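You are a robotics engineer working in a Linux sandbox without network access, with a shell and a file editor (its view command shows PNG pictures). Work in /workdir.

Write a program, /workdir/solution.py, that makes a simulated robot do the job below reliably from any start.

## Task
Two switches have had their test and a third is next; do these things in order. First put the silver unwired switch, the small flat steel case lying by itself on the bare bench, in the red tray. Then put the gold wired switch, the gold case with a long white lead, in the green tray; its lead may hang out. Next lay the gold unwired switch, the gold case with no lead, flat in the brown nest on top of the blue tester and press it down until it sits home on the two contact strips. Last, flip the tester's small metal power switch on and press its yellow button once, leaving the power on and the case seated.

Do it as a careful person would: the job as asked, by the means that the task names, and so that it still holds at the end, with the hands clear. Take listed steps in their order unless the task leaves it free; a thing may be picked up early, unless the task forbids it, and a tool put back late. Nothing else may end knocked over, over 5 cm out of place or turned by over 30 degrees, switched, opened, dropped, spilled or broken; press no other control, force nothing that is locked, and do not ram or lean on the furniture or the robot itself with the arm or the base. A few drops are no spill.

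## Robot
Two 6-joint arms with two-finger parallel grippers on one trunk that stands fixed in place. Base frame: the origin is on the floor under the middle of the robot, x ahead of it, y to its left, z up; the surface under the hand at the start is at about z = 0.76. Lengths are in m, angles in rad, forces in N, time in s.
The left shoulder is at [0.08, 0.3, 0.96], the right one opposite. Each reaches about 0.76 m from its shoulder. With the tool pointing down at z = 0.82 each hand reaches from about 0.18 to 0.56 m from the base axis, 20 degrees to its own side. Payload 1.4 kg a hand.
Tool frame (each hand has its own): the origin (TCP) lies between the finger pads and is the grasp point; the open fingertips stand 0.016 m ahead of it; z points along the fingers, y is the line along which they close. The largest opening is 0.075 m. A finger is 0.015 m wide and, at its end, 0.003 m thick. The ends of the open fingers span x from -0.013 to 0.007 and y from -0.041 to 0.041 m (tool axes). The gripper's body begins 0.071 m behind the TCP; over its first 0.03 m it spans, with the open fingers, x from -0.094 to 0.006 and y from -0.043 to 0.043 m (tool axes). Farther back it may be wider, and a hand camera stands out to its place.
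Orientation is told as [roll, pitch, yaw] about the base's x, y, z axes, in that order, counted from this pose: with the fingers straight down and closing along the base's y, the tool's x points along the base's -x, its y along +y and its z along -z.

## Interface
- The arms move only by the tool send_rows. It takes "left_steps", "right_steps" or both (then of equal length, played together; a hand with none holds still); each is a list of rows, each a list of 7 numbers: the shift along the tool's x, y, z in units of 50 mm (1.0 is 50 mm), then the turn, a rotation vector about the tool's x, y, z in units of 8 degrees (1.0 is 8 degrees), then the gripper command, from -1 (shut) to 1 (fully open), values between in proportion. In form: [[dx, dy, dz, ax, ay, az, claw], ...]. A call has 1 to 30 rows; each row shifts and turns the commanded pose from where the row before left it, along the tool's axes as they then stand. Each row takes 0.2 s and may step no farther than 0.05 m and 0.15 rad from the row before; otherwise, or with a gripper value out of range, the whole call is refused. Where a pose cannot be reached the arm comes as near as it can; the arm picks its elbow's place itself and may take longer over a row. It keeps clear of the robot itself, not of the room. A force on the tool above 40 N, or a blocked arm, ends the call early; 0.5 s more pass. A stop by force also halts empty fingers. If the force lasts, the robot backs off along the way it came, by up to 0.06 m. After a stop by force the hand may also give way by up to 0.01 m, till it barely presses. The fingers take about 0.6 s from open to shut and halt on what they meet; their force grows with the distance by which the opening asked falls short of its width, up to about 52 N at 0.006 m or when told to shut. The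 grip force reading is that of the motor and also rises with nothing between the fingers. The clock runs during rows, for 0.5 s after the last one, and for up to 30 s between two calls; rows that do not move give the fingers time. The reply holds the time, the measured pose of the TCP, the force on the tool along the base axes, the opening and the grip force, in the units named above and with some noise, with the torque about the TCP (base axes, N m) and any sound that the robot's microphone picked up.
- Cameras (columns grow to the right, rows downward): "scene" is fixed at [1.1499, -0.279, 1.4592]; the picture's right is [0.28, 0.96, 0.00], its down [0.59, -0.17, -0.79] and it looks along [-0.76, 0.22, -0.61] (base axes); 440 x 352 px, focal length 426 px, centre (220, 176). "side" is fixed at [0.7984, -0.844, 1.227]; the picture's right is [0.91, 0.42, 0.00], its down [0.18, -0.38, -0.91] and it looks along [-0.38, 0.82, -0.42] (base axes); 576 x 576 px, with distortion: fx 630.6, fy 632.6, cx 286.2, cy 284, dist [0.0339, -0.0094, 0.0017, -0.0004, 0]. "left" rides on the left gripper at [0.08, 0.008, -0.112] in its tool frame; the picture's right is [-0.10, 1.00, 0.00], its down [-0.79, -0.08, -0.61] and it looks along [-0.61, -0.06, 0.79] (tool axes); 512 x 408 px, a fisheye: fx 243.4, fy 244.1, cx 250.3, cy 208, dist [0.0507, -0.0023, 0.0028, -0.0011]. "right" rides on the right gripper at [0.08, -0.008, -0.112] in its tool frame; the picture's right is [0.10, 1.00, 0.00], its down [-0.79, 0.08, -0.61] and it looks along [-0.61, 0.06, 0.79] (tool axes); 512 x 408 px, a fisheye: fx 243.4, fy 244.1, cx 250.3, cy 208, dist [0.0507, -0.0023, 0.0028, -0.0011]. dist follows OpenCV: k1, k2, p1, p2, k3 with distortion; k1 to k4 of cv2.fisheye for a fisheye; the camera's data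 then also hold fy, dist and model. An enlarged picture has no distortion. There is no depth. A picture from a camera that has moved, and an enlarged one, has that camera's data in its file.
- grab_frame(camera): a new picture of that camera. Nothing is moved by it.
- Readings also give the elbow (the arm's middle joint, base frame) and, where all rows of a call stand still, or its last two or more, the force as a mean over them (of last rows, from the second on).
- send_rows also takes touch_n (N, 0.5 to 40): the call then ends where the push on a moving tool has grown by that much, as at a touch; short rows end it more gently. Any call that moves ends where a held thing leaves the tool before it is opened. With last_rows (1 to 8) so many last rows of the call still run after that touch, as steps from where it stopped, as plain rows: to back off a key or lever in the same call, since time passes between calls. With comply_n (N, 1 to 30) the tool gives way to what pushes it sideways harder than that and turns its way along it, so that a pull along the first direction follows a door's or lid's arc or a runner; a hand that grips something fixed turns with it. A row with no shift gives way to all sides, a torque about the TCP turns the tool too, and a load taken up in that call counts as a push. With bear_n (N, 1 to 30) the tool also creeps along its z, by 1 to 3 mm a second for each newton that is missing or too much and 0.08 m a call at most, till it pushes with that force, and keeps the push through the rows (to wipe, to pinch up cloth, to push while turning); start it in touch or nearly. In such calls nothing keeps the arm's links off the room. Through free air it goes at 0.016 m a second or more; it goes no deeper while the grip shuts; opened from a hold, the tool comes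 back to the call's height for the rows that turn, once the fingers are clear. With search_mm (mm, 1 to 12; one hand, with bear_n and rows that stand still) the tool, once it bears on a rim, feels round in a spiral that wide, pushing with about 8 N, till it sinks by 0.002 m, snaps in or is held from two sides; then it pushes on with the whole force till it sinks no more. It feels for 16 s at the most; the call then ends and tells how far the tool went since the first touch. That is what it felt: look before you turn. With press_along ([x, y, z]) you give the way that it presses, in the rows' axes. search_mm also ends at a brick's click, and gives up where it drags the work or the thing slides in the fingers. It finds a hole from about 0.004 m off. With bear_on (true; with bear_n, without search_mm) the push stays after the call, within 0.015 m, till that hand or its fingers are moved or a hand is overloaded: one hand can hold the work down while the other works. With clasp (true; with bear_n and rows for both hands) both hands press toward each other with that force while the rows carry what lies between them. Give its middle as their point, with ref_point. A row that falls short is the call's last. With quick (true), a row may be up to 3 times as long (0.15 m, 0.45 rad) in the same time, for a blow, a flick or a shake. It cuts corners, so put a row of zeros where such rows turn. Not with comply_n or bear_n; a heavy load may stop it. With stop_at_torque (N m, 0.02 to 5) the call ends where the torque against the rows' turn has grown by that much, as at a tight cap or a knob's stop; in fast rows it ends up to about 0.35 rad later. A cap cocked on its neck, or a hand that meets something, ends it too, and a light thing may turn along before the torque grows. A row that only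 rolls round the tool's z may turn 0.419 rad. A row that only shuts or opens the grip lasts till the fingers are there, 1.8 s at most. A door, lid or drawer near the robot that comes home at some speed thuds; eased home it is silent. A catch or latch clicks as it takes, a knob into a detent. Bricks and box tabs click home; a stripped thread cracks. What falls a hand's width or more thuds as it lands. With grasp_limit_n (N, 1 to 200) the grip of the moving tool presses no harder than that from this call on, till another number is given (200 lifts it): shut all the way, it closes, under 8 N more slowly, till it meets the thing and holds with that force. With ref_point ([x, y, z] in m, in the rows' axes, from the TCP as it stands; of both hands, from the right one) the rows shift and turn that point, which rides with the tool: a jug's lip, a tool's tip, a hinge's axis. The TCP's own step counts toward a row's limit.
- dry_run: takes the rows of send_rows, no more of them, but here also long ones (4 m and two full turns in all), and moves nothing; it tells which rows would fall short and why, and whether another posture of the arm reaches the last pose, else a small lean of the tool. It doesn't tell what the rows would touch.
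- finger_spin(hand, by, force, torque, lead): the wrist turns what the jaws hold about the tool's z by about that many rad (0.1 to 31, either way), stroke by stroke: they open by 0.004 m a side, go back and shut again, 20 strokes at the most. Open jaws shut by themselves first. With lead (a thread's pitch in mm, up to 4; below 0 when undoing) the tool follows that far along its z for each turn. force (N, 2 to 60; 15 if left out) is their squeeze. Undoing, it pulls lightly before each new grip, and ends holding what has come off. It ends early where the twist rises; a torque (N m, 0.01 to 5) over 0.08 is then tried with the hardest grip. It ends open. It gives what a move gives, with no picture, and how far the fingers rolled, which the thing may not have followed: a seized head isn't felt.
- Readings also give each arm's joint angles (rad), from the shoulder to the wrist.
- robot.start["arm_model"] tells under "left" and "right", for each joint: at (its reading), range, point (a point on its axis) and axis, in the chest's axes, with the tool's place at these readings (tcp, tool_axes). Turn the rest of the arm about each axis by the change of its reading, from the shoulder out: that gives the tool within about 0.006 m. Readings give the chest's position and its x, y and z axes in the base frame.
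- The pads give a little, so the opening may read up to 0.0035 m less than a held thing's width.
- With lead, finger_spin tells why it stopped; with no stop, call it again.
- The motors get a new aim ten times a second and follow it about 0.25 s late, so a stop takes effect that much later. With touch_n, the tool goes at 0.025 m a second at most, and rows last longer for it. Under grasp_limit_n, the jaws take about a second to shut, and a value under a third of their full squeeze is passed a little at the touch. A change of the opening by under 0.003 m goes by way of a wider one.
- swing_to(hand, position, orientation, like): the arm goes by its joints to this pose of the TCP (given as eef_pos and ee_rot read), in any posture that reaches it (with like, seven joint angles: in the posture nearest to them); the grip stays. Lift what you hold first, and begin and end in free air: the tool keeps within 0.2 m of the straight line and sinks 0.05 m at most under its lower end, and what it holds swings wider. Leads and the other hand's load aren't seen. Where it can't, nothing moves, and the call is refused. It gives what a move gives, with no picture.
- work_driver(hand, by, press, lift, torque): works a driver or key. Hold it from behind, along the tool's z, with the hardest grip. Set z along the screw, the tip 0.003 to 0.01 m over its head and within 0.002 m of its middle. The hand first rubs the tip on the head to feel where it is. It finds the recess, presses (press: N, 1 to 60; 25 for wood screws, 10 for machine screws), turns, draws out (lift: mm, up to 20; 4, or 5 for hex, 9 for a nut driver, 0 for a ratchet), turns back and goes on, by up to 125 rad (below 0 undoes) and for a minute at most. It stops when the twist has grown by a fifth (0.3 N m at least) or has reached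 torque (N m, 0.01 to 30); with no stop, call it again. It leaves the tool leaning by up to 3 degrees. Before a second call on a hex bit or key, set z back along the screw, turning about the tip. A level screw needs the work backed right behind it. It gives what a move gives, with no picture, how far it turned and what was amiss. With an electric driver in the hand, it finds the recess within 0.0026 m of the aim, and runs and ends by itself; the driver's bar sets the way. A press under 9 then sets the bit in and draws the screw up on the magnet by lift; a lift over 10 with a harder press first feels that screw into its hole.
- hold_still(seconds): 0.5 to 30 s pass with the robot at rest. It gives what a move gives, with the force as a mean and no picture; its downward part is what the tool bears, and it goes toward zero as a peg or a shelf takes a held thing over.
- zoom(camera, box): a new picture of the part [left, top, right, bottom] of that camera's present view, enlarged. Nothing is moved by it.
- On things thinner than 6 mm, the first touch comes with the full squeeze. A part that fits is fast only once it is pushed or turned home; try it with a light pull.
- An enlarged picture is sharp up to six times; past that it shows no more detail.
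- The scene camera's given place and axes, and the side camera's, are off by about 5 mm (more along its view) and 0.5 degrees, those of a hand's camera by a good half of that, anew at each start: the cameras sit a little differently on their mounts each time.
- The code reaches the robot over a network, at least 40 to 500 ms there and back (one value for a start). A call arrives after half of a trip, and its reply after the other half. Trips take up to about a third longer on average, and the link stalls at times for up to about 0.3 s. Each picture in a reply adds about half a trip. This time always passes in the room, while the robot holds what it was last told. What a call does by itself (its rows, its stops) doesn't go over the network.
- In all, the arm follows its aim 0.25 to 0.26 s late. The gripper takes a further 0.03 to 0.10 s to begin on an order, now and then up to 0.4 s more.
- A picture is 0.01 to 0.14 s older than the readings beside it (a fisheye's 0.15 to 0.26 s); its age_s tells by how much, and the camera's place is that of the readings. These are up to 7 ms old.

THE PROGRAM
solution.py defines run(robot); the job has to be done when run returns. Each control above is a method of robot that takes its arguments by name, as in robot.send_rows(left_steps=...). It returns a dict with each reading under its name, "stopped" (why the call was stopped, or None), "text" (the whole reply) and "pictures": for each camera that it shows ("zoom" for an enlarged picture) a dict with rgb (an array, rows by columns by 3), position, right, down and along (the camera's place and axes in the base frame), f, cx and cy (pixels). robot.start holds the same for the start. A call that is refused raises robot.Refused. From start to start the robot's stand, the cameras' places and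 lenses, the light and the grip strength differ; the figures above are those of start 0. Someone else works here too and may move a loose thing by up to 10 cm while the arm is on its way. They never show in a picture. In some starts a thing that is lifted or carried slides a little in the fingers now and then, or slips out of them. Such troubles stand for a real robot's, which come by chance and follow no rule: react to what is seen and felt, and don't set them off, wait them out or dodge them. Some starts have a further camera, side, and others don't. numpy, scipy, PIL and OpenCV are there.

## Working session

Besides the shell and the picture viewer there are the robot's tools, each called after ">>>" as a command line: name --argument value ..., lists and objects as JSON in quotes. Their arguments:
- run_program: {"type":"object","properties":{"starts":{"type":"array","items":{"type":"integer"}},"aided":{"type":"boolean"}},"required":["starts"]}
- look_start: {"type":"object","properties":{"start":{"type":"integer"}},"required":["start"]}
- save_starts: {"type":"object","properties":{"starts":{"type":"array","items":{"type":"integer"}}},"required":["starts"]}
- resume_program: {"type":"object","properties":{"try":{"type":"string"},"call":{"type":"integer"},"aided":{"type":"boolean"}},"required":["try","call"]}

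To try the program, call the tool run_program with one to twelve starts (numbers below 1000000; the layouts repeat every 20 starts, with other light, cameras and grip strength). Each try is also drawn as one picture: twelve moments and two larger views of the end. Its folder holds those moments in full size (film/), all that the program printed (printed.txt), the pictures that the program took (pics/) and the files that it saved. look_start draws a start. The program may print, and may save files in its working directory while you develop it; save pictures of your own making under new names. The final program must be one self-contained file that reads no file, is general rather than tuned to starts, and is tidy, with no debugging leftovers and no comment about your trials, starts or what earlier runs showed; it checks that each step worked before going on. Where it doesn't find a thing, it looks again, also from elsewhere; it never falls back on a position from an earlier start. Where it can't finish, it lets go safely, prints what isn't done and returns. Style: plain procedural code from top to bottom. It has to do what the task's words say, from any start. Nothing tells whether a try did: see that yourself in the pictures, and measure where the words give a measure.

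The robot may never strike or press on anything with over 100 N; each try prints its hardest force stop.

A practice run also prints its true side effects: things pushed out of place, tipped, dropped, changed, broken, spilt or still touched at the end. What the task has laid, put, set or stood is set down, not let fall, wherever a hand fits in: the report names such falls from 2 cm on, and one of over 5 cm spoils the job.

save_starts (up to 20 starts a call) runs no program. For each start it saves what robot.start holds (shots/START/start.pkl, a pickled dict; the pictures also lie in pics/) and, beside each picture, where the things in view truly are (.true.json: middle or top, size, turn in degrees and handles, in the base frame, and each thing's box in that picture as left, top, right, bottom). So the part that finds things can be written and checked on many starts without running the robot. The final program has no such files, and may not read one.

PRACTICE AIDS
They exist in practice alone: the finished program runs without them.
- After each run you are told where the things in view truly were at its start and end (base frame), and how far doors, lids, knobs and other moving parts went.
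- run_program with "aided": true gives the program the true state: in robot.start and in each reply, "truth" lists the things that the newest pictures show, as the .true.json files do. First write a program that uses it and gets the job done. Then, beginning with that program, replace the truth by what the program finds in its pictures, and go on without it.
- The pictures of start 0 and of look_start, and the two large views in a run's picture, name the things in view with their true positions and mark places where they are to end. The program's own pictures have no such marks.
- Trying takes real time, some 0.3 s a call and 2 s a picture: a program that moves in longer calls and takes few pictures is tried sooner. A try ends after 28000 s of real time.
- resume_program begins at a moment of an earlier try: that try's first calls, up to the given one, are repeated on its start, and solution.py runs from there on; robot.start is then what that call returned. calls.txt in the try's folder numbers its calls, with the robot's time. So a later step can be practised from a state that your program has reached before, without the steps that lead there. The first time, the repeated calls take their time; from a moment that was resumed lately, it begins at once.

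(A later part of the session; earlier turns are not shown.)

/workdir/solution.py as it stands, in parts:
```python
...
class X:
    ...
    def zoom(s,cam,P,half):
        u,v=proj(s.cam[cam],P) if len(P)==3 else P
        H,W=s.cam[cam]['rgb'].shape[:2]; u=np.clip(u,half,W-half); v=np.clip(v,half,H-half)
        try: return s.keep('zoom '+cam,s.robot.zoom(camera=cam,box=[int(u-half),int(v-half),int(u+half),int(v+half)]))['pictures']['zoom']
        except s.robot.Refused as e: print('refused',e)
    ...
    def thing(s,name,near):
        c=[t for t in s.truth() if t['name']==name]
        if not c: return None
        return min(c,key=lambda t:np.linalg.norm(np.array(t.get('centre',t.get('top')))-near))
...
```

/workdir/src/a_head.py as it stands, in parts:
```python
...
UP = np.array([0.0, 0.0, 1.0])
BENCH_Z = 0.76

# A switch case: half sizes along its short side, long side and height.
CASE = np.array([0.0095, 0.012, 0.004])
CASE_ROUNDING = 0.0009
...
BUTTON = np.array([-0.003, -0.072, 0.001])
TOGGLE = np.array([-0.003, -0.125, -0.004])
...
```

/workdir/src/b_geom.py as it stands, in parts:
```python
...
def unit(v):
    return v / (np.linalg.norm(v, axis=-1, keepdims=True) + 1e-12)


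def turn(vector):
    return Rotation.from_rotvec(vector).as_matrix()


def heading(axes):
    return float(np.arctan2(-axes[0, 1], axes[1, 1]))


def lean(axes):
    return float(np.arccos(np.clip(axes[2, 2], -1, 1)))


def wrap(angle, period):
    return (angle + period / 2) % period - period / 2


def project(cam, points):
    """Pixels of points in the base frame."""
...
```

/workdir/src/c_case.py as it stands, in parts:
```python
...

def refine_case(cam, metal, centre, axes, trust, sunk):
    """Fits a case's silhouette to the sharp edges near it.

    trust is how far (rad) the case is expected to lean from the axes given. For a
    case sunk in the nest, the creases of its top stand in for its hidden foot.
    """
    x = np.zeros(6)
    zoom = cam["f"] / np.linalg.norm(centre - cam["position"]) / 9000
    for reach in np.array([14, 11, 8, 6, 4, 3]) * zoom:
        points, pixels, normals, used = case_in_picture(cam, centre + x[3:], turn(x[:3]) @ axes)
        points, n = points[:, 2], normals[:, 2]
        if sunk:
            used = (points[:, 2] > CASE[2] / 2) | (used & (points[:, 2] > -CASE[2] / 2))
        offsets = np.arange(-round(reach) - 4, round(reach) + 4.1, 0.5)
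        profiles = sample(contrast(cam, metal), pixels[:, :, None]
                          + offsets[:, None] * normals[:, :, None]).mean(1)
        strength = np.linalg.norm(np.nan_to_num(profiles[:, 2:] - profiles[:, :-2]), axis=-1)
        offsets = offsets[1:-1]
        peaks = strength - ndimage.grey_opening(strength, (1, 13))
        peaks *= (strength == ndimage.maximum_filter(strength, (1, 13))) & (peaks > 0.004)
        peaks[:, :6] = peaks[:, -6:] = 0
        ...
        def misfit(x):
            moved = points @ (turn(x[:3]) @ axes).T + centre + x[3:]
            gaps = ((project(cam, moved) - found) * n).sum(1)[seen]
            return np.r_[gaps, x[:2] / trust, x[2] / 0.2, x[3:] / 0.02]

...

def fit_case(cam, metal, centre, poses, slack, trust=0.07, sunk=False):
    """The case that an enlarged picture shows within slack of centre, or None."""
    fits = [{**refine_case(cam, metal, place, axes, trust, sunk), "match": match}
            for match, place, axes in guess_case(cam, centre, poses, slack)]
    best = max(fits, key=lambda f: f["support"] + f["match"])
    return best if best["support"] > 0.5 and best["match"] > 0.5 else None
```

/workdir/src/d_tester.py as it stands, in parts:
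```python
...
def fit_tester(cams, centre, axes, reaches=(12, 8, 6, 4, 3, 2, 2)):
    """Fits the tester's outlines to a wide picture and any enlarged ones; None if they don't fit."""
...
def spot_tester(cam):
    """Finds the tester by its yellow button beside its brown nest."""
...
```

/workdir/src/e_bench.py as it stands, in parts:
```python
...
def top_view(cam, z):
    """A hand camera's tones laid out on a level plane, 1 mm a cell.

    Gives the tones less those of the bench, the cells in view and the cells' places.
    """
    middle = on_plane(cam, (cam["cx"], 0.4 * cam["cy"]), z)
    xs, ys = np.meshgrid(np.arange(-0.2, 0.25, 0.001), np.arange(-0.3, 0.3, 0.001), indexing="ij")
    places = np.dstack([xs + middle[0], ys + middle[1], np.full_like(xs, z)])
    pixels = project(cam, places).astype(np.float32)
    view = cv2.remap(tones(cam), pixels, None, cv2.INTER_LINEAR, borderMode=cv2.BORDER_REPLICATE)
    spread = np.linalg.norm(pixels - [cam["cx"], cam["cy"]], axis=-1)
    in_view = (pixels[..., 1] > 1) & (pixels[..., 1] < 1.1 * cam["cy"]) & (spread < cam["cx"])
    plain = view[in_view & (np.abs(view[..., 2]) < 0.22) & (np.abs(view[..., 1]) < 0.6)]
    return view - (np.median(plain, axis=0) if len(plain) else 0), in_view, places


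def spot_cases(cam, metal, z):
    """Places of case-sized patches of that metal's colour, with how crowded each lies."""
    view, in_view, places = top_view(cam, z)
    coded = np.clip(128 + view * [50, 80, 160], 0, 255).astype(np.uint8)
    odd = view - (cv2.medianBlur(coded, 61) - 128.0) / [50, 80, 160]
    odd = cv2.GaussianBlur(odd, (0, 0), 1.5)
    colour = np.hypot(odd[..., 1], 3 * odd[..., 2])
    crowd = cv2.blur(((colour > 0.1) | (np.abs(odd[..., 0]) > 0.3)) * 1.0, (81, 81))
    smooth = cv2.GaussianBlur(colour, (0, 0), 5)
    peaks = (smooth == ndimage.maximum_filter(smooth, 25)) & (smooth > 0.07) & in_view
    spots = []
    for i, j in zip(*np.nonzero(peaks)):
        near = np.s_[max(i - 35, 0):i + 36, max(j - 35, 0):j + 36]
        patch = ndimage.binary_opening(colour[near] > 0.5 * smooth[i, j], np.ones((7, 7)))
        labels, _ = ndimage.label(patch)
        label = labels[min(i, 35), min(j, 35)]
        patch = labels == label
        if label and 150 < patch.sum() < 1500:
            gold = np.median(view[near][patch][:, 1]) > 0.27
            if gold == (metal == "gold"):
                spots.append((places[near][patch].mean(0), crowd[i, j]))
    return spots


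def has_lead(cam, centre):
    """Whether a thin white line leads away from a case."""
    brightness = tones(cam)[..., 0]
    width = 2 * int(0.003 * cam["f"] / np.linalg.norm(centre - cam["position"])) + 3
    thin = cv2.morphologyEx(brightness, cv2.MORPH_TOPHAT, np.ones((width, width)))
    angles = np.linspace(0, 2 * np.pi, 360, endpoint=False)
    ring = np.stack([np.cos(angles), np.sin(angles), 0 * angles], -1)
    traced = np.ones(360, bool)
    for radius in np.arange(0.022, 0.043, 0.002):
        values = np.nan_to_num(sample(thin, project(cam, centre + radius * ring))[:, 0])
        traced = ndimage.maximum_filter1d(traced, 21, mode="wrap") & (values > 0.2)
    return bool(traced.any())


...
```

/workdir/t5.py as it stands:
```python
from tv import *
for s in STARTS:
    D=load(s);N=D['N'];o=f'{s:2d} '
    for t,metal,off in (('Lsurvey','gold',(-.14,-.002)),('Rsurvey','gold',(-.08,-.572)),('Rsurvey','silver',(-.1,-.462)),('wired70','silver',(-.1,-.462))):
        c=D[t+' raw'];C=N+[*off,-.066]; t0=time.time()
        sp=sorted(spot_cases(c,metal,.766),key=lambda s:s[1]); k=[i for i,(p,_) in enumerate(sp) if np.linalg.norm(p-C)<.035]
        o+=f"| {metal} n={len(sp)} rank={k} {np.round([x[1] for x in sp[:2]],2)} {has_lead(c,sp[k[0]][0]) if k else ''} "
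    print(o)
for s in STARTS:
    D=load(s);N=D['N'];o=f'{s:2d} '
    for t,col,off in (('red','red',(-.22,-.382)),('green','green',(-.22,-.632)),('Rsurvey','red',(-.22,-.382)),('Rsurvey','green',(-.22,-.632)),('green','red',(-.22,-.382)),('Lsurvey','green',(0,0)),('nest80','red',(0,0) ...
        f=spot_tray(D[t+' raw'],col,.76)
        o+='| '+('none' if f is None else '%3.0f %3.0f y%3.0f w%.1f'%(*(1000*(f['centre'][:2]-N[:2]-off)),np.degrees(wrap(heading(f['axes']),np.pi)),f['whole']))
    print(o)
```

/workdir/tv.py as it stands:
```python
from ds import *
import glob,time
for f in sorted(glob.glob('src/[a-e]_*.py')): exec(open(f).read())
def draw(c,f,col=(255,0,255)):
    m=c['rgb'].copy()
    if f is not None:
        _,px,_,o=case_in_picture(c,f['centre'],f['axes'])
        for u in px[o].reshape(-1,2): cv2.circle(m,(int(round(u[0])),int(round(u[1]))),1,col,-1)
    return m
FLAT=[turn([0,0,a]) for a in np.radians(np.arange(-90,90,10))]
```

View /workdir/v.png

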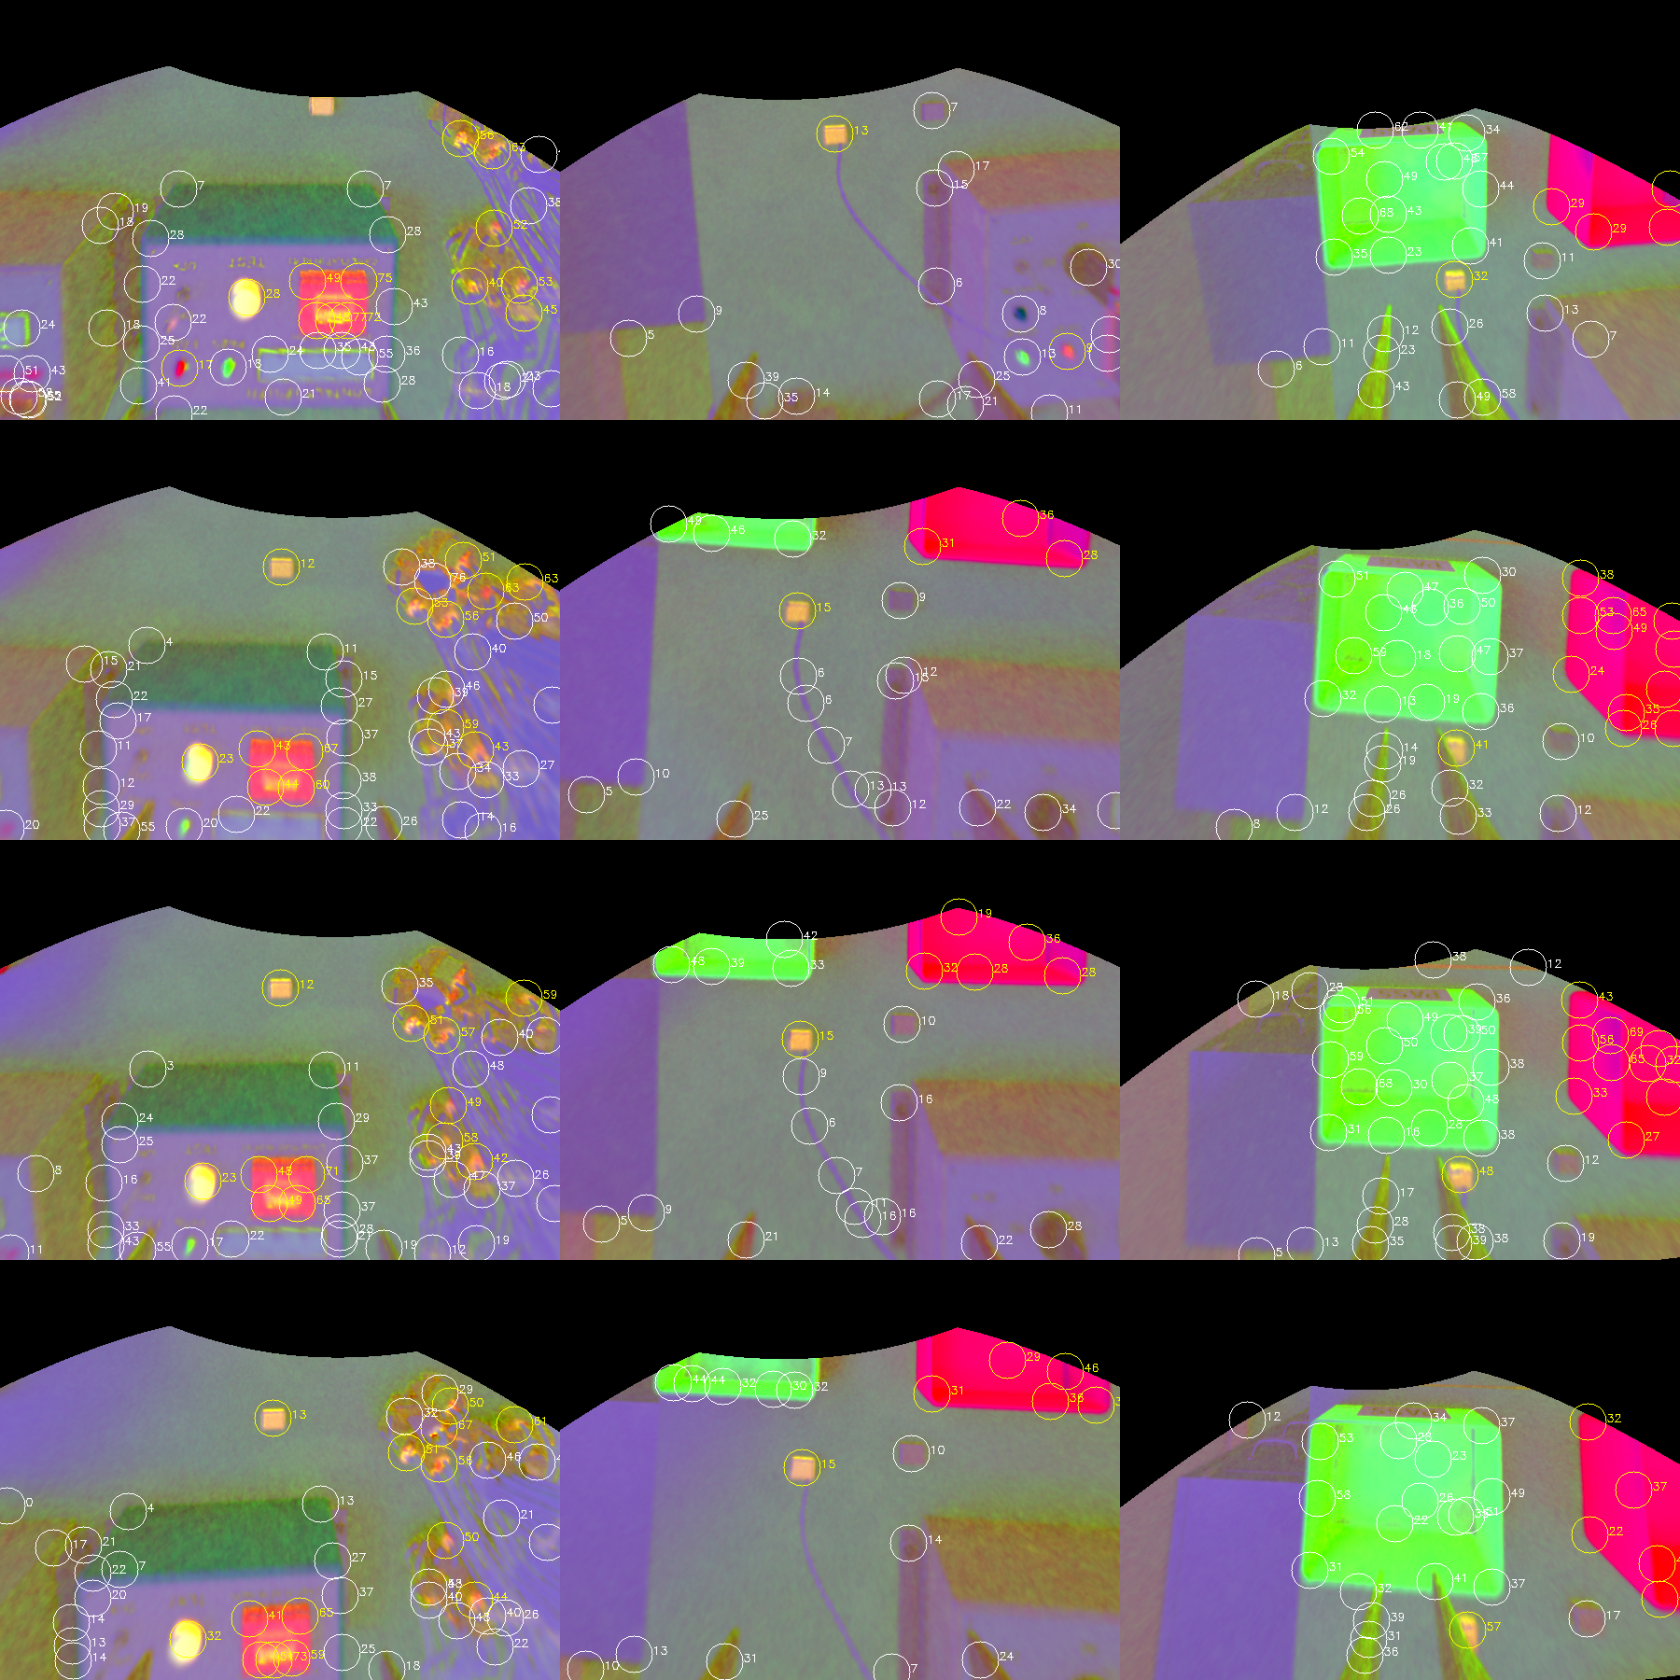

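```bash
cd /workdir; python3 - <<'E'
s=open('src/e_bench.py').read()
a=s.index('def spot_cases'); b=s.index('def has_lead')
s=s[:a]+'''def spot_cases(cam, metal, z):
    """Places of case-sized patches in that metal's colour, with how crowded each lies."""
    view, in_view, places = top_view(cam, z)
    view = cv2.medianBlur(np.ascontiguousarray(cv2.medianBlur(view, 5)[::2, ::2]), 5)
    in_view, places = in_view[::2, ::2], places[::2, ::2]
    warm, green = view[..., 1], view[..., 2]
    if metal == "gold":
        likely = (warm > 0.27) & (warm < 0.95) & (green > -0.05)
    else:
        likely = (warm > -0.12) & (warm < 0.25) & (green > -0.15) & (green < -0.015)
    view = view * np.float32([0.2, 1, 3])
    angles = np.arange(16) * np.pi / 8
    rings = np.array([[np.roll(view, (round(r * np.cos(a)), round(r * np.sin(a))), (0, 1))
                       for a in angles] for r in (13, 20)])
    apart = np.sort(np.linalg.norm(rings[0] - view, axis=-1), axis=0)[1]
    score = cv2.GaussianBlur(np.minimum(apart, 0.5) * likely, (0, 0), 2.5)
    peaks = (score == ndimage.maximum_filter(score, 15)) & in_view
    spots = []
    for i, j in zip(*np.nonzero(peaks & (score > (0.15 if metal == "gold" else 0.04)))):
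        around = rings[:, :, i, j].reshape(-1, 3)
        crowd = np.minimum(np.linalg.norm(around - np.median(around, axis=0), axis=1), 0.3).mean()
        spots.append((places[i, j], crowd / score[i, j]))
    return spots


'''+s[b:]
s=s.replace('''    spread = np.linalg.norm(pixels - [cam["cx"], cam["cy"]], axis=-1)
    in_view = (pixels[..., 1] > 1) & (pixels[..., 1] < 1.1 * cam["cy"]) & (spread < cam["cx"])
''','''    u, v = np.moveaxis(pixels - [cam["cx"], cam["cy"]], -1, 0) / cam["f"]
    past_fingers = (v < -0.17) | ((np.abs(u) > 0.7) & (v < 0.1))
    in_view = (pixels[..., 1] > 1) & (np.hypot(u, v) < 1.02) & past_fingers
''')
open('src/e_bench.py','w').write(s)
E
python3 t5.py | cut -c1-200
```

```text
 0 | gold n=6 rank=[0] [0.04 0.47] False | gold n=1 rank=[0] [0.08] True | silver n=8 rank=[0] [0.08 1.48] False | silver n=1 rank=[0] [0.12] False 
 1 | gold n=4 rank=[0] [0.02 0.59] False | gold n=1 rank=[0] [0.03] True | silver n=7 rank=[0] [0.08 1.23] False | silver n=4 rank=[0] [0.12 2.63] False 
 2 | gold n=6 rank=[0] [0.16 0.17] False | gold n=1 rank=[0] [0.03] True | silver n=9 rank=[0] [0.12 0.5 ] False | silver n=4 rank=[0] [0.18 1.3 ] False 
 3 | gold n=5 rank=[0] [0.04 0.5 ] False | gold n=1 rank=[0] [0.05] True | silver n=7 rank=[0] [0.07 1.4 ] False | silver n=3 rank=[0] [0.09 1.72] False 
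 5 | gold n=6 rank=[0] [0.03 0.57] False | gold n=1 rank=[0] [0.04] True | silver n=13 rank=[0] [0.11 0.36] False | silver n=3 rank=[0] [0.11 1.91] False 
 7 | gold n=4 rank=[0] [0.04 0.48] False | gold n=1 rank=[0] [0.03] True | silver n=8 rank=[0] [0.13 0.32] False | silver n=4 rank=[0] [0.18 1.52] False 
 8 | gold n=8 rank=[0] [0.03 0.52] False | gold n=1 rank=[0] [0.04] True | silver n=11 rank=[0] [0.09 0.39] False | silver n=2 rank=[0] [0.11 6.06] False 
 9 | gold n=7 rank=[0] [0.04 0.42] False | gold n=1 rank=[0] [0.04] True | silver n=5 rank=[0] [0.08 0.52] False | silver n=1 rank=[0] [0.13] False 
11 | gold n=7 rank=[0] [0.03 0.48] False | gold n=1 rank=[0] [0.05] True | silver n=11 rank=[0] [0.08 0.37] False | silver n=4 rank=[0] [0.12 2.21] False 
13 | gold n=5 rank=[0] [0.03 0.54] False | gold n=1 rank=[0] [0.03] True | silver n=8 rank=[0] [0.12 0.29] False | silver n=2 rank=[0] [0.15 7.12] False 
14 | gold n=5 rank=[0] [0.03 0.41] False | gold n=1 rank=[0] [0.04] True | silver n=6 rank=[0] [0.08 1.39] False | silver n=2 rank=[0] [0.12 2.07] False 
16 | gold n=4 rank=[0] [0.02 0.6 ] False | gold n=1 rank=[0] [0.03] True | silver n=5 rank=[0] [0.11 0.28] False | silver n=5 rank=[0] [0.12 0.72] False 
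 0 |   6   6 y  3 w0.5|   5  -9 y  3 w0.5|   2  -4 y  3 w0.5| none| -24 -27 y-82 w0.3| none| none
 1 |   8   8 y -3 w0.7|  10   1 y -3 w0.5|  25  21 y -2 w0.5|   8  11 y -3 w0.5|  27 -17 y 89 w0.4| none| none
 2 |   3 -16 y  2 w0.6| -21  -5 y  2 w0.9| none| none| -33 -17 y  0 w0.2| none| none
 3 |  -2  -5 y -2 w0.8|  -9   4 y -7 w0.6|  -7  -7 y -2 w0.5| none|  -7 -30 y-79 w0.5| none| none
 5 |   1   7 y -4 w0.6|   1   1 y -3 w0.6|  11  14 y -3 w0.5| none|  11 -17 y-88 w0.4| none| none
 7 |   4 -13 y  3 w0.6|  -9 -10 y  4 w1.0| none| none| -56 -52 y-84 w0.4| none| none
 8 |   9   8 y  2 w0.5|   7  -8 y -3 w0.5|  22  15 y -2 w0.5|   6   8 y -4 w0.5|  24 -18 y 90 w0.5| none| none
 9 |  -0   3 y -0 w0.8|  -1   3 y  0 w0.8|  -4   0 y -0 w0.5| none| -23 -16 y-90 w0.4| none| none
11 |   6   6 y -1 w0.6|   7   2 y -2 w0.5|   9   9 y  0 w0.5|   2  10 y -2 w0.5|   3 -17 y-90 w0.5| none| none
13 |  -4   6 y -3 w0.6|   1   3 y -2 w0.8|  12  19 y -5 w0.2| none|  11 -13 y 90 w0.3| none| none
14 |   3  14 y  3 w0.6|   6  -5 y  1 w0.5|  20  26 y -2 w0.5|   4  13 y -3 w0.5|  33 -15 y-90 w0.3| none| none
16 |  10   1 y -2 w0.6|   6  -3 y -3 w0.5|  10  -2 y -0 w0.6|   5  -0 y -1 w0.6|   7 -26 y-82 w0.5| none| none
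```

```bash
cd /workdir; python3 - <<'E'
s=open('src/c_case.py').read()
s=s.replace('''def refine_case(cam, metal, centre, axes, trust, sunk):
    """Fits a case's silhouette to the sharp edges near it.

    trust is how far (rad) the case is expected to lean from the axes given. For a
    case sunk in the nest, the creases of its top stand in for its hidden foot.
    """
    x = np.zeros(6)
''','''def refine_case(cam, metal, centre, axes, state):
    """Fits a case's silhouette to the sharp edges near it.

    The fingers hide the flanks of a "held" case and keep it square; the nest hides
    the foot of a "sunk" one, for which the creases of its top stand in.
    """
    x = np.zeros(6)
    leeway = np.r_[(0.02, 0.3, 0.02) if state == "held" else (0.07, 0.07, 0.2), [0.02] * 3]
''')
s=s.replace('''        if sunk:
''','''        if state == "held":
            used = used & (np.abs(points[:, 0]) > CASE[0] - 2 * CASE_ROUNDING)
        if state == "sunk":
''')
s=s.replace('turn(x[:3]) @ axes','axes @ turn(x[:3])').replace('np.r_[gaps, x[:2] / trust, x[2] / 0.2, x[3:] / 0.02]','np.r_[gaps, x / leeway]')
s=s.replace('slack, trust=0.07, sunk=False)','slack, state="lying")').replace('axes, trust, sunk), ','axes, state), ')
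open('src/c_case.py','w').write(s)
s=open('src/a_head.py').read()
s=s.replace('''# A switch case''','''# The hands: tool axes with the fingers straight down, and in those axes the
# fingertips' lowest corner and the wrist. A negative tilt points the fingers ahead.
DOWN = np.diag([-1.0, 1.0, -1.0])
TIP = np.array([0.004, 0.0, 0.016])
WRIST = np.array([-0.042, 0.0, -0.2406])
SHOULDERS = {"left": np.array([0.08, 0.3, 0.96]), "right": np.array([0.08, -0.3, 0.96])}
WRIST_REACH = 0.47
WIDEST = 0.075
GRIP_FORCE = 25
STEP = 0.004
TESTER_TILT = -0.66

# A switch case''')
s=s.rstrip()+'''

STATE = {}


class Amiss(Exception):
    """A step did not work out; it may be tried again."""


'''
open('src/a_head.py','w').write(s)
E
cat > src/f_move.py <<'E'
# ---------------------------------------------------------------- moving

def begin(robot):
    STATE.update(robot=robot, reading=robot.start, twist={}, bench={}, opening={}, loaded={},
                 mount={})
    for hand in SHOULDERS:
        STATE["twist"][hand] = np.eye(3)
        STATE["bench"][hand] = BENCH_Z
        STATE["opening"][hand] = WIDEST
        STATE["loaded"][hand] = False
        place, axes = read_pose(hand)
        cam = robot.start["pictures"][hand]
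        STATE["mount"][hand] = carried(cam, place, axes.T, np.zeros(3))


def tool_axes(yaw, tilt):
    return turn(UP * yaw) @ turn([0, tilt, 0]) @ DOWN


def read_pose(hand):
    reading = STATE["reading"]
    axes = Rotation.from_euler("xyz", reading[hand + "_ee_rot"]).as_matrix() @ DOWN
    return np.array(reading[hand + "_eef_pos"]), axes


def pose(hand):
    """The tool's place and axes, with the lean that the camera has shown."""
    place, axes = read_pose(hand)
    return place, axes @ STATE["twist"][hand]


def tips(hand):
    place, axes = pose(hand)
    return place + axes @ TIP


def width(hand):
    return STATE["reading"][hand + "_grip_width"]


def force(hand):
    reading = STATE["reading"]
    return np.array(reading.get(hand + "_mean force", reading[hand + "_wrist_force"]))


def reaches(hand, point, axes):
    return np.linalg.norm(point + axes @ (WRIST - TIP) - SHOULDERS[hand]) < WRIST_REACH


def shift(hand, by, axes=None, opening=None, pace=0.025):
    """Shifts the hand's aim by a vector in the base frame, turns it to axes and lets it settle."""
    if opening is not None:
        STATE["opening"][hand] = opening
    claw = 2 * STATE["opening"][hand] / WIDEST - 1
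    now = read_pose(hand)[1]
    spin = np.zeros(3)
    if axes is not None:
        spin = Rotation.from_matrix(now.T @ axes @ STATE["twist"][hand].T).as_rotvec()
    count = int(min(28, np.ceil(max(np.linalg.norm(by) / pace, np.linalg.norm(spin) / 0.1, 1))))
    rows = []
    for _ in range(count):
        rows.append(np.r_[now.T @ by / count / 0.05, np.degrees(spin) / count / 8, claw].tolist())
        now = now @ turn(spin / count)
    rows += [[0.0] * 6 + [claw]] * 2
    STATE["reading"] = STATE["robot"].send_rows(**{hand + "_steps": rows}, grasp_limit_n=GRIP_FORCE)
    if STATE["loaded"][hand] and width(hand) < 0.012:
        STATE["loaded"][hand] = False
        raise Amiss("the case slipped out of the fingers")
    if STATE["reading"]["stopped"]:
        raise Amiss(f"the {hand} hand was stopped: {STATE['reading']['stopped']}")


def grip(hand, opening):
    """Sets the fingers and waits for them; a held case is let go by any opening."""
    if opening > 0:
        STATE["loaded"][hand] = False
    for _ in range(3):
        before = width(hand)
        shift(hand, np.zeros(3), opening=opening)
        if abs(width(hand) - opening) < 0.002 or abs(width(hand) - before) < 0.001:
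            break


def go(hand, point, axes, opening=None, within=0.008):
    """Brings the fingertips to a point. The soft joints stop short, so the aim is made good."""
    for _ in range(3):
        shift(hand, point - axes @ TIP - pose(hand)[0], axes, opening)
        if np.linalg.norm(tips(hand) - point) < within:
            break


def rise(hand, z):
    """Lifts the fingertips straight up to at least that height."""
    for _ in range(3):
        if tips(hand)[2] < z:
            shift(hand, UP * (z + 0.008 - tips(hand)[2]), pace=0.015)


def creep(hand, point, way, step=STEP):
    """One short step along way, steered onto the line through point; gives how far it got."""
    before = tips(hand)
    off = point - before
    shift(hand, way * step + np.clip(off - way * (off @ way), -0.4 * step, 0.4 * step))
    return (tips(hand) - before) @ way


def lower_onto(hand, point, below=0.012):
    """Lowers the fingertips over point till something bears them, then eases the push."""
    lag, free = 0.0, None
    for _ in range(40):
        gone = creep(hand, point, -UP)
        lag += STEP - gone
        if gone > 0.7 * STEP:
            lag, free = 0.0, force(hand)[2]
        if force(hand)[2] > 12 or (free is not None and lag > 0.005 and force(hand)[2] > free + 1.5):
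            shift(hand, UP * min(lag, 0.012))
            return
        if tips(hand)[2] < point[2] - below:
            break
    raise Amiss("nothing was felt under the fingers")


def press(hand, newtons):
    """Presses straight down from a touch with about that force, and lifts off."""
    spot, free, pushed = tips(hand), force(hand)[2], np.zeros(3)
    for _ in range(16):
        # The arm gives way forward as well as upward, so the aim has to go back as it goes down.
        by = STEP * np.array([-0.45, 0, -1]) + np.clip(spot - tips(hand), -0.002, 0.002) * [1, 1, 0]
        shift(hand, by)
        pushed += by
        if force(hand)[2] > min(free, 4) + newtons:
            break
    felt = force(hand)[2] - min(free, 4)
    shift(hand, -1.2 * pushed + 0.02 * UP, pace=0.015)
    return felt


# ---------------------------------------------------------------- looking

def carried(cam, origin, rotation, to):
    """A camera turned about origin and moved with it to another place."""
    moved = {key: rotation @ np.array(cam[key]) for key in ("right", "down", "along")}
    return {**cam, **moved, "position": to + rotation @ (np.array(cam["position"]) - origin)}


def corrected(hand, cam):
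    place, axes = read_pose(hand)
    return carried(cam, place, axes @ STATE["twist"][hand] @ axes.T, place)


def look(hand):
    return corrected(hand, STATE["robot"].grab_frame(camera=hand)["pictures"][hand])


def look_closely(hand, point, radius):
    """An enlarged picture of what lies within radius of point."""
    place, axes = pose(hand)
    cam = carried(STATE["mount"][hand], np.zeros(3), axes, place)
    half = int(np.clip(cam["f"] * radius / np.linalg.norm(point - cam["position"]), 43, 120))
    limits = np.array(cam["rgb"].shape[1::-1]) - half
    u, v = (int(n) for n in np.clip(project(cam, point), half, limits))
    reply = STATE["robot"].zoom(camera=hand, box=[u - half, v - half, u + half, v + half])
    return corrected(hand, reply["pictures"]["zoom"])


def take_as_level(hand, thing):
    """Learns the hand's lean from a thing that lies level; gives the thing as it then stands."""
    place, axes = read_pose(hand)
    fix = turn(unit(np.cross(thing["axes"][:, 2], UP)) * lean(thing["axes"]))
    twist = axes.T @ fix @ axes @ STATE["twist"][hand]
    if Rotation.from_matrix(twist).magnitude() > 0.22:
        return thing
    STATE["twist"][hand] = twist
    return {**thing, "centre": place + fix @ (thing["centre"] - place), "axes": fix @ thing["axes"]}


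E
cat > src/g_pick.py <<'E'
# ---------------------------------------------------------------- finding and picking

def lookouts(hand, near=None):
    """Moves the hand to one lookout over its side of the bench after another,
    beginning over near, and yields the picture from each."""
    side = np.sign(SHOULDERS[hand][1])
    spots = [(x, side * y) for x, y in ((0.47, 0.25), (0.38, 0.25), (0.56, 0.22), (0.47, 0.1),
                                        (0.37, 0.08), (0.47, 0.4), (0.34, 0.38), (0.3, 0.22))]
    if near is not None:
        spots = [near[:2] - (0.01, 0)] + sorted(spots, key=lambda s: np.linalg.norm(s - near[:2]))
    for x, y in spots:
        point = np.array([x, y, BENCH_Z + 0.17])
        choices = [tool_axes(0, tilt) for tilt in (-0.4, -0.5, -0.6, -0.7, -0.8)]
        axes = next((a for a in choices if reaches(hand, point, a)), None)
        if axes is not None:
            rise(hand, BENCH_Z + 0.11)
            go(hand, point, axes, within=0.03)
            yield look(hand)


def flat_poses(yaws=np.radians(np.arange(-90, 90, 10))):
    return [turn(UP * yaw) for yaw in yaws]


def find_case(hand, metal, wired, near=None):
    """The case of that kind that lies most by itself, or else near where it last was."""
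    for cam in lookouts(hand, near):
        spots = spot_cases(cam, metal, STATE["bench"][hand] + 2 * CASE[2])
        if near is not None:
            spots = [s for s in spots if np.linalg.norm((s[0] - near)[:2]) < 0.2]
        for place, crowding in sorted(spots, key=lambda s: s[1])[:3]:
            if crowding > (0.35 if near is None else 2.0):
                break
            place = cam["position"] + (place - cam["position"]) * 1.02
            case = fit_case(look_closely(hand, place, 0.035), metal, place, flat_poses(), 0.012)
            if case and (metal != "gold" or has_lead(cam, case["centre"]) == wired):
                return case
    raise Amiss("the case was not found")


def see_case(hand, metal, case):
    """The case once more, where it was just seen."""
    poses = flat_poses(heading(case["axes"]) + np.array([-0.15, 0, 0.15]))
    cam = look_closely(hand, case["centre"], 0.03)
    case = fit_case(cam, metal, case["centre"], poses, 0.016)
    if case is None:
        raise Amiss("the case is no longer where it was")
    return case


def grasp_axes(hand, case, tilts):
    """Tool axes that reach the case with the fingers at its ends, or else at its sides."""
    along = wrap(heading(case["axes"]), np.pi)
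    for yaw in (along, wrap(along + np.pi / 2, np.pi)):
        for tilt in tilts:
            axes = tool_axes(yaw, tilt)
            if abs(yaw) < 1.05 and reaches(hand, case["centre"], axes):
                return axes
    raise Amiss("the case lies out of reach")


def pick(hand, metal, case, tilts):
    """Takes a case with the fingertips on its ground; gives it as it lay."""
    for height in (0.065, 0.04):
        go(hand, case["centre"] + height * UP, grasp_axes(hand, case, tilts), 0.05, 0.012)
        case = take_as_level(hand, see_case(hand, metal, case))
    axes = grasp_axes(hand, case, tilts)
    foot = case["centre"] - CASE[2] * UP
    go(hand, foot + 0.036 * UP, axes)
    shift(hand, np.r_[(foot - tips(hand))[:2], -0.018])
    lower_onto(hand, foot)
    case = see_case(hand, metal, case)
    off = turn(UP * heading(axes)).T @ (case["centre"] - CASE[2] * UP - tips(hand))
    if np.any(np.abs(off) > (0.005, 0.009, 0.007)):
        raise Amiss("the fingers came down beside the case")
    grip(hand, 0)
    if not 0.014 < width(hand) < 0.028:
        raise Amiss("the fingers did not close on the case")
    STATE["loaded"][hand] = True
    return case


E
cat > dev.py <<'E'
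# ---- dev hooks
import pickle, time, traceback
np.set_printoptions(precision=4,suppress=True,linewidth=200)
DEV=dict(f=open('dev.txt','w'),pics=[],n=0,truth=None)
def say(*a): print(*a,file=DEV['f'],flush=True)
def rvd(A): return np.degrees(Rotation.from_matrix(A).as_rotvec()).round(1)
def brief(v):
    if isinstance(v,dict) and 'centre' in v: return f"<{(v['centre']*1000).round(1)} {rvd(v['axes'])} "+' '.join(f'{k}={v[k]:.2f}' for k in('support','match','whole') if k in v)+'>'
    if isinstance(v,dict): return 'cam'
    if isinstance(v,np.ndarray) and v.shape==(3,): return str((v*1000).round(1))
    if isinstance(v,np.ndarray) and v.shape==(3,3): return 'R'+str(rvd(v@DOWN))
    if isinstance(v,(list,tuple)): return '['+' '.join(brief(x) for x in v[:4])+']'
    if isinstance(v,float): return '%.4f'%v
    return str(v)
def truths(r):
    t=r.get('truth')
    if not t: return ''
    t=t if isinstance(t,list) else t['things']; DEV['truth']=t; o=[]
    for x in t:
        if x['name'] in('unwired switch','wired switch') and x['centre'][1]<.46: o.append(f"{x['name'][:3]}{[round(v*1000) for v in x['centre']]} y{x['yaw']:.0f} t{x['tilt']}")
        if x['name'] in('tester power switch','test button'): o.append(f"{x['name'][-6:]}={x['now']}")
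    return ' '.join(o)
class Spy:
    def __init__(s,robot): s.robot=robot; s.start=robot.start; s.Refused=robot.Refused
    def __getattr__(s,name):
        def call(**k):
            r=getattr(s.robot,name)(**k); DEV['n']+=1
            if name=='send_rows':
                h='left' if 'left_steps' in k else 'right'
                extra=[l for l in r['text'].split('\n') if not l.startswith(('left_','right_','chest','t:')) and 'allow a turn' not in l]
                say(f"  {DEV['n']} {h[0]} t={r['t']} p={(np.array(r[h+'_eef_pos'])*1000).round(1)} r={np.degrees(r[h+'_ee_rot']).round(1)} F={np.round(r.get(h+'_mean force',r[h+'_wrist_force']),1)} w={r[h+'_grip_width']*1000:.1f}",r['stopped'] or '',*extra)
            elif 'pictures' in r:
                say(f"  {DEV['n']} {name} #{len(DEV['pics'])}",truths(r))
                for c in r['pictures'].values(): DEV['pics'].append({'cam':corrected(k['camera'],c) if k['camera'] in SHOULDERS else c,'pose':pose(k['camera']) if k['camera'] in SHOULDERS else None,'truth':DEV['truth'],'n':DEV['n']})
            return r
        return call
def spy(name,enter=False):
    f=globals()[name]
    def g(*a,**k):
        if enter: say('>',name,*map(brief,a))
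        try: r=f(*a,**k)
        except Amiss as e:
            if enter: say('!',name,e)
            raise
        if r is not None or not enter: say('=',name,brief(r))
        return r
    globals()[name]=g
for n in 'fit_case spot_tester spot_tray has_lead take_as_level'.split(): spy(n)
for n in 'find_case pick lower_onto press find_tray put_in_tray find_tester see_tester lay_in_nest see_held see_seated press_home switch_on toggle_lean push_button recover'.split():
    if n in globals(): spy(n,True)
_run=run
def run(robot):
    try: _run(Spy(robot))
    except Exception: say(traceback.format_exc()); print(traceback.format_exc()[-600:])
    finally:
        for p in DEV['pics']:
            p['cam']={k:v for k,v in p['cam'].items() if k not in('tones','gold','silver')}
        pickle.dump(DEV['pics'],open('pics.pkl','wb'))
E
cat > mk.sh <<'E'
#!/bin/sh
# ./mk.sh            -> final solution ; ./mk.sh dev.py / ./mk.sh exp.py dev.py -> with extras
cd /workdir; cat src/*.py "$@" > solution.py; python3 -m py_compile solution.py && wc -l solution.py
E
chmod +x mk.sh
cat > src/i_nest.py <<'E'
# ---------------------------------------------------------------- the tester

def find_tester():
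    for cam in lookouts("left"):
        tester = spot_tester(cam)
        if tester and tester["support"] > 0.6:
            return take_as_level("left", tester)
    raise Amiss("the tester was not found")


def see_tester(tester, close=None):
    """The tester once more, from the left hand over it."""
    cams = [look("left")] + ([close] if close else [])
    seen = fit_tester(cams, tester["centre"], tester["axes"])
    if seen is None or seen["support"] < 0.55:
        seen = spot_tester(cams[0])
    if seen is None:
        raise Amiss("the tester is not in view")
    return seen


def on_tester(tester, point):
    return tester["centre"] + tester["axes"] @ point


def see_held(tester):
    """The gold case in the left hand and the tester under it."""
    square = turn(UP * heading(pose("left")[1]))
    middle = tips("left") + CASE[2] * UP
    close = look_closely("left", middle - 0.006 * UP, 0.033)
    poses = [square @ turn([0, tilt, 0]) for tilt in (-0.3, -0.15, 0, 0.15, 0.3)]
    case = fit_case(close, "gold", middle, poses, 0.01, "held")
    if case is None:
        raise Amiss("the case is not seen between the fingers")
    return case, see_tester(tester, close)


def lay_in_nest(tester):
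    """Carries the held case over the nest, steers it down into the pocket and lets go."""
    axes = tool_axes(heading(tester["axes"]), TESTER_TILT)
    rise("left", tester["centre"][2] + 0.025)
    go("left", tester["centre"] + 0.035 * UP, axes)
    tester = take_as_level("left", see_tester(tester))
    axes = tool_axes(heading(tester["axes"]), TESTER_TILT)
    for _ in range(5):
        case, tester = see_held(tester)
        goal = tips("left") + on_tester(tester, CASE[2] * UP) - case["centre"]
        go("left", goal + 0.036 * UP, axes)
        shift("left", np.r_[(goal - tips("left"))[:2], -0.012])
        for height in (0.018, 0.009):
            for _ in range(12):
                if tips("left")[2] - goal[2] > height:
                    creep("left", goal, -UP)
            case, tester = see_held(tester)
            goal = tips("left") + on_tester(tester, CASE[2] * UP) - case["centre"]
        if np.abs(goal - tips("left"))[:2].max() < 0.0025:
            lower_onto("left", goal)
            case, tester = see_held(tester)
            off = tester["axes"].T @ (case["centre"] - tester["centre"]) - CASE[2] * UP
            if np.all(np.abs(off) < (0.0022, 0.0022, 0.005)):
                grip("left", width("left") + 0.007)
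                rise("left", goal[2] + 0.03)
                return tester
        rise("left", goal[2] + 0.025)
    raise Amiss("the case could not be brought over the pocket")


def see_seated(tester):
    """The gold case on the nest, or None, whether it lies flat in the pocket, and the tester."""
    close = look_closely("left", tester["centre"], 0.035)
    tester = see_tester(tester, close)
    poses = [tester["axes"] @ axes for axes in flat_poses((-0.3, -0.15, 0, 0.15, 0.3))]
    case = fit_case(close, "gold", on_tester(tester, CASE[2] * UP), poses, 0.012, "sunk")
    if case is None:
        return None, False, tester
    off = tester["axes"].T @ (case["centre"] - tester["centre"]) - CASE[2] * UP
    flat = lean(tester["axes"].T @ case["axes"]) < 0.1
    return case, flat and bool(np.all(np.abs(off) < (0.0045, 0.004, 0.002))), tester


def press_on(tester, point, newtons):
    """Presses down on a point of the tester with the shut left fingertips."""
    axes = tool_axes(heading(tester["axes"]), TESTER_TILT)
    go("left", on_tester(tester, point) + 0.035 * UP, axes, 0)
    tester = see_tester(tester)
    spot = on_tester(tester, point)
    shift("left", np.r_[(spot - tips("left"))[:2], -0.015])
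    lower_onto("left", spot)
    felt = press("left", newtons)
    rise("left", spot[2] + 0.03)
    return felt


E
cat > exp.py <<'E'
def run(robot):
    begin(robot)
    tester = find_tester()
    case = find_case("left","gold",False)
    pick("left","gold",case,[TESTER_TILT])
    tester = lay_in_nest(tester)
    case, ok, tester = see_seated(tester)
    press_on(tester, tester["axes"].T@(case["centre"]-tester["centre"])+CASE[2]*UP, 20)
    case, ok, tester = see_seated(tester)
    robot.zoom(camera="scene",box=[0,0,440,352])
    axes = tool_axes(heading(tester["axes"]), -0.72)
    go("left", on_tester(tester, TOGGLE+[-0.045,0,0.045]), axes, 0)
    tester = see_tester(tester, look_closely("left", on_tester(tester,TOGGLE+[0.02,0.03,0]), 0.08))
    goal = on_tester(tester, TOGGLE+[0,0,0.010])
    way = tester["axes"][:,0]
    go("left", goal-0.04*way+0.008*UP, axes)
    while (goal-tips("left"))@way > 0.018: creep("left", goal, way)
    tester = see_tester(tester, look_closely("left", on_tester(tester,TOGGLE+[0,0,0.01]), 0.03))
    goal = on_tester(tester, TOGGLE+[0,0,0.010])
    for i in range(10):
        creep("left", goal, way, 0.002); say('   tip',brief(tester["axes"].T@(tips("left")-on_tester(tester,TOGGLE))))
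        look_closely("left", on_tester(tester,TOGGLE+[0,0,0.01]), 0.03)
        if [x for x in DEV['truth'] if x['name']=='tester power switch'][0]['now']>17: break
    shift("left", -0.015*way+0.01*UP)
    go("left", on_tester(tester, TOGGLE+[-0.045,0,0.045]), axes, 0)
    tester = see_tester(tester, look_closely("left", on_tester(tester,TOGGLE+[0.02,0.03,0]), 0.08))
    go("left", on_tester(tester, BUTTON+[0,0,0.04]), axes, 0)
    look_closely("left", on_tester(tester,np.array([0.04,-0.05,0])), 0.08)
    press_on(tester, BUTTON, 10)
    for i in range(3):
        look_closely("left", on_tester(tester,np.array([0.04,-0.05,0])), 0.08)
        robot.hold_still(seconds=2)
E
./mk.sh exp.py dev.py
```

```text
889 solution.py
```

>>> run_program --starts '[1,2]' --aided true

```text
start 1: the program ran to its end; ended at 144 s after 119 calls; force stops 0; side effects: spare is still touched; picture: runs/006_start1/film.png
truly, at the start (base frame, m): unwired switch middle [0.55, -0.13, 0.764], turned -90.0 degrees; red parts tray top [0.43, -0.05, 0.763], turned -90.0 degrees; wired switch middle [0.57, -0.24, 0.764], turned -90.0 degrees; green parts tray top [0.43, -0.3, 0.763], turned -90.0 degrees; unwired switch middle [0.51, 0.33, 0.764], turned -90.0 degrees; tester nest top [0.65, 0.332, 0.83], turned -90.0 degrees; tester power switch middle [0.643, 0.207, 0.839], turned to -18.0 degrees (shut -18.0, open 18.0); test button middle [0.647, 0.26, 0.827], slid to -0.0 (shut 0.0, open 0.004); parts tray middle [0.43, -0.3, 0.78], turned -90.0 degrees; parts tray middle [0.43, -0.05, 0.78], turned -90.0 degrees; cooling fan switch middle [0.66, -0.086, 0.852], turned to -18.0 degrees (shut -18.0, open 18.0); switch lead middle [0.699, -0.141, 0.812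]; wired switch middle [0.464, 0.649, 0.843], turned -47.0 degrees; heat dial middle [0.664, -0.031, 0.845], turned to 0.0 degrees (shut 0.0, open 180.0); switch bunch middle [0.623, 0.63, 0.789], turned -90.0 degrees; switch bunch middle [0.686, 0.582, 0.805], turned -90.0 degrees
truly, at the end (base frame, m): unwired switch middle [0.55, -0.13, 0.764], turned -90.0 degrees; red parts tray top [0.43, -0.05, 0.763], turned -90.0 degrees; wired switch middle [0.57, -0.24, 0.764], turned -90.0 degrees; green parts tray top [0.43, -0.3, 0.763], turned -90.0 degrees; unwired switch middle [0.641, 0.332, 0.866], turned -90.0 degrees; tester nest top [0.65, 0.332, 0.83], turned -90.0 degrees; tester power switch middle [0.643, 0.207, 0.839], turned to -18.0 degrees (shut -18.0, open 18.0); test button middle [0.647, 0.26, 0.827], slid to -0.0 (shut 0.0, open 0.004); parts tray middle [0.43, -0.3, 0.78], turned -90.0 degrees; switch bunch middle [0.686, 0.582, 0.805], turned -90.0 degrees; parts tray middle [0.43, -0.05, 0.78], turned -90.0 degrees; switch bunch middle [0.829, 0.535, 0.782], turned -90.0 degrees; switch bunch middle [0.623, 0.63, 0.789], turned -90.0 degrees; switch bunch middle [0.735, 0.607, 0.784], turned -90.0 degrees; white sleeve bunch middle [0.69, 0.629, 0.828], turned -91.0 degrees; white sleeve bunch middle [0.625, 0.658, 0.822], turned -87.0 degrees
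truly, parts that move: tester power switch turns from -18 (shut) to 18 (open) degrees: -18 at the start, -18 to -18 on the way, -18 at the end; test button slides from 0 (shut) to 4 (open) mm: -0 at the start, -0 to -0 on the way, -0 at the end; cooling fan switch turns from -18 (shut) to 18 (open) degrees: -18 at the start, -18 to -18 on the way, -18 at the end; heat dial turns from 0 (shut) to 180 (open) degrees: 0 at the start, 0 to 0 on the way, 0 at the end
Traceback (most recent call last):
  File "solution.py", line 884, in run
    try: _run(Spy(robot))
         ~~~~^^^^^^^^^^^^
  File "solution.py", line 805, in run
    tester = lay_in_nest(tester)
  File "solution.py", line 872, in g
    try: r=f(*a,**k)
           ~^^^^^^^^
  File "solution.py", line 771, in lay_in_nest
    raise Amiss("the case could not be brought over the pocket")
<run_path>.Amiss: the case could not be brought over the pocket

start 2: the program ran to its end; ended at 120 s after 124 calls; force stops 0; side effects: spare is still touched; picture: runs/006_start2/film.png
truly, at the start (base frame, m): unwired switch middle [0.5, -0.13, 0.764], turned -90.0 degrees; red parts tray top [0.38, -0.05, 0.763], turned -90.0 degrees; wired switch middle [0.52, -0.24, 0.764], turned -90.0 degrees; green parts tray top [0.38, -0.3, 0.763], turned -90.0 degrees; unwired switch middle [0.46, 0.33, 0.764], turned -90.0 degrees; tester nest top [0.6, 0.332, 0.83], turned -90.0 degrees; tester power switch middle [0.593, 0.207, 0.839], turned to -18.0 degrees (shut -18.0, open 18.0); test button middle [0.597, 0.26, 0.827], slid to -0.0 (shut 0.0, open 0.004); parts tray middle [0.38, -0.3, 0.78], turned -90.0 degrees; parts tray middle [0.38, -0.05, 0.78], turned -90.0 degrees; cooling fan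 switch middle [0.61, -0.086, 0.852], turned to -18.0 degrees (shut -18.0, open 18.0); switch lead middle [0.649, -0.141, 0.812]; heat dial middle [0.614, -0.031, 0.845], turned to 0.0 degrees (shut 0.0, open 180.0); wired switch middle [0.414, 0.649, 0.843], turned -47.0 degrees; switch bunch middle [0.636, 0.582, 0.805], turned -90.0 degrees; switch bunch middle [0.573, 0.63, 0.789], turned -90.0 degrees
truly, at the end (base frame, m): unwired switch middle [0.5, -0.13, 0.764], turned -90.0 degrees; red parts tray top [0.38, -0.05, 0.763], turned -90.0 degrees; wired switch middle [0.52, -0.24, 0.764], turned -90.0 degrees; green parts tray top [0.38, -0.3, 0.763], turned -90.0 degrees; unwired switch middle [0.59, 0.332, 0.87], turned -90.0 degrees; tester nest top [0.6, 0.332, 0.83], turned -90.0 degrees; tester power switch middle [0.593, 0.207, 0.839], turned to -18.0 degrees (shut -18.0, open 18.0); test button middle [0.597, 0.26, 0.827], slid to -0.0 (shut 0.0, open 0.004); parts tray middle [0.38, -0.3, 0.78], turned -90.0 degrees; switch bunch middle [0.636, 0.582, 0.805], turned -90.0 degrees; parts tray middle [0.38, -0.05, 0.78], turned -90.0 degrees; switch bunch middle [0.779, 0.535, 0.782], turned -90.0 degrees; switch bunch middle [0.573, 0.63, 0.789], turned -90.0 degrees; cooling fan switch middle [0.61, -0.086, 0.852], turned to -18.0 degrees (shut -18.0, open 18.0); switch bunch middle [0.685, 0.607, 0.784], turned -90.0 degrees; switch lead middle [0.649, -0.141, 0.812]
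truly, parts that move: tester power switch turns from -18 (shut) to 18 (open) degrees: -18 at the start, -18 to -18 on the way, -18 at the end; test button slides from 0 (shut) to 4 (open) mm: -0 at the start, -0 to -0 on the way, -0 at the end; cooling fan switch turns from -18 (shut) to 18 (open) degrees: -18 at the start, -18 to -18 on the way, -18 at the end; heat dial turns from 0 (shut) to 180 (open) degrees: 0 at the start, 0 to 0 on the way, 0 at the end
Traceback (most recent call last):
  File "solution.py", line 884, in run
    try: _run(Spy(robot))
         ~~~~^^^^^^^^^^^^
  File "solution.py", line 805, in run
    tester = lay_in_nest(tester)
  File "solution.py", line 872, in g
    try: r=f(*a,**k)
           ~^^^^^^^^
  File "solution.py", line 771, in lay_in_nest
    raise Amiss("the case could not be brought over the pocket")
<run_path>.Amiss: the case could not be brought over the pocket
```

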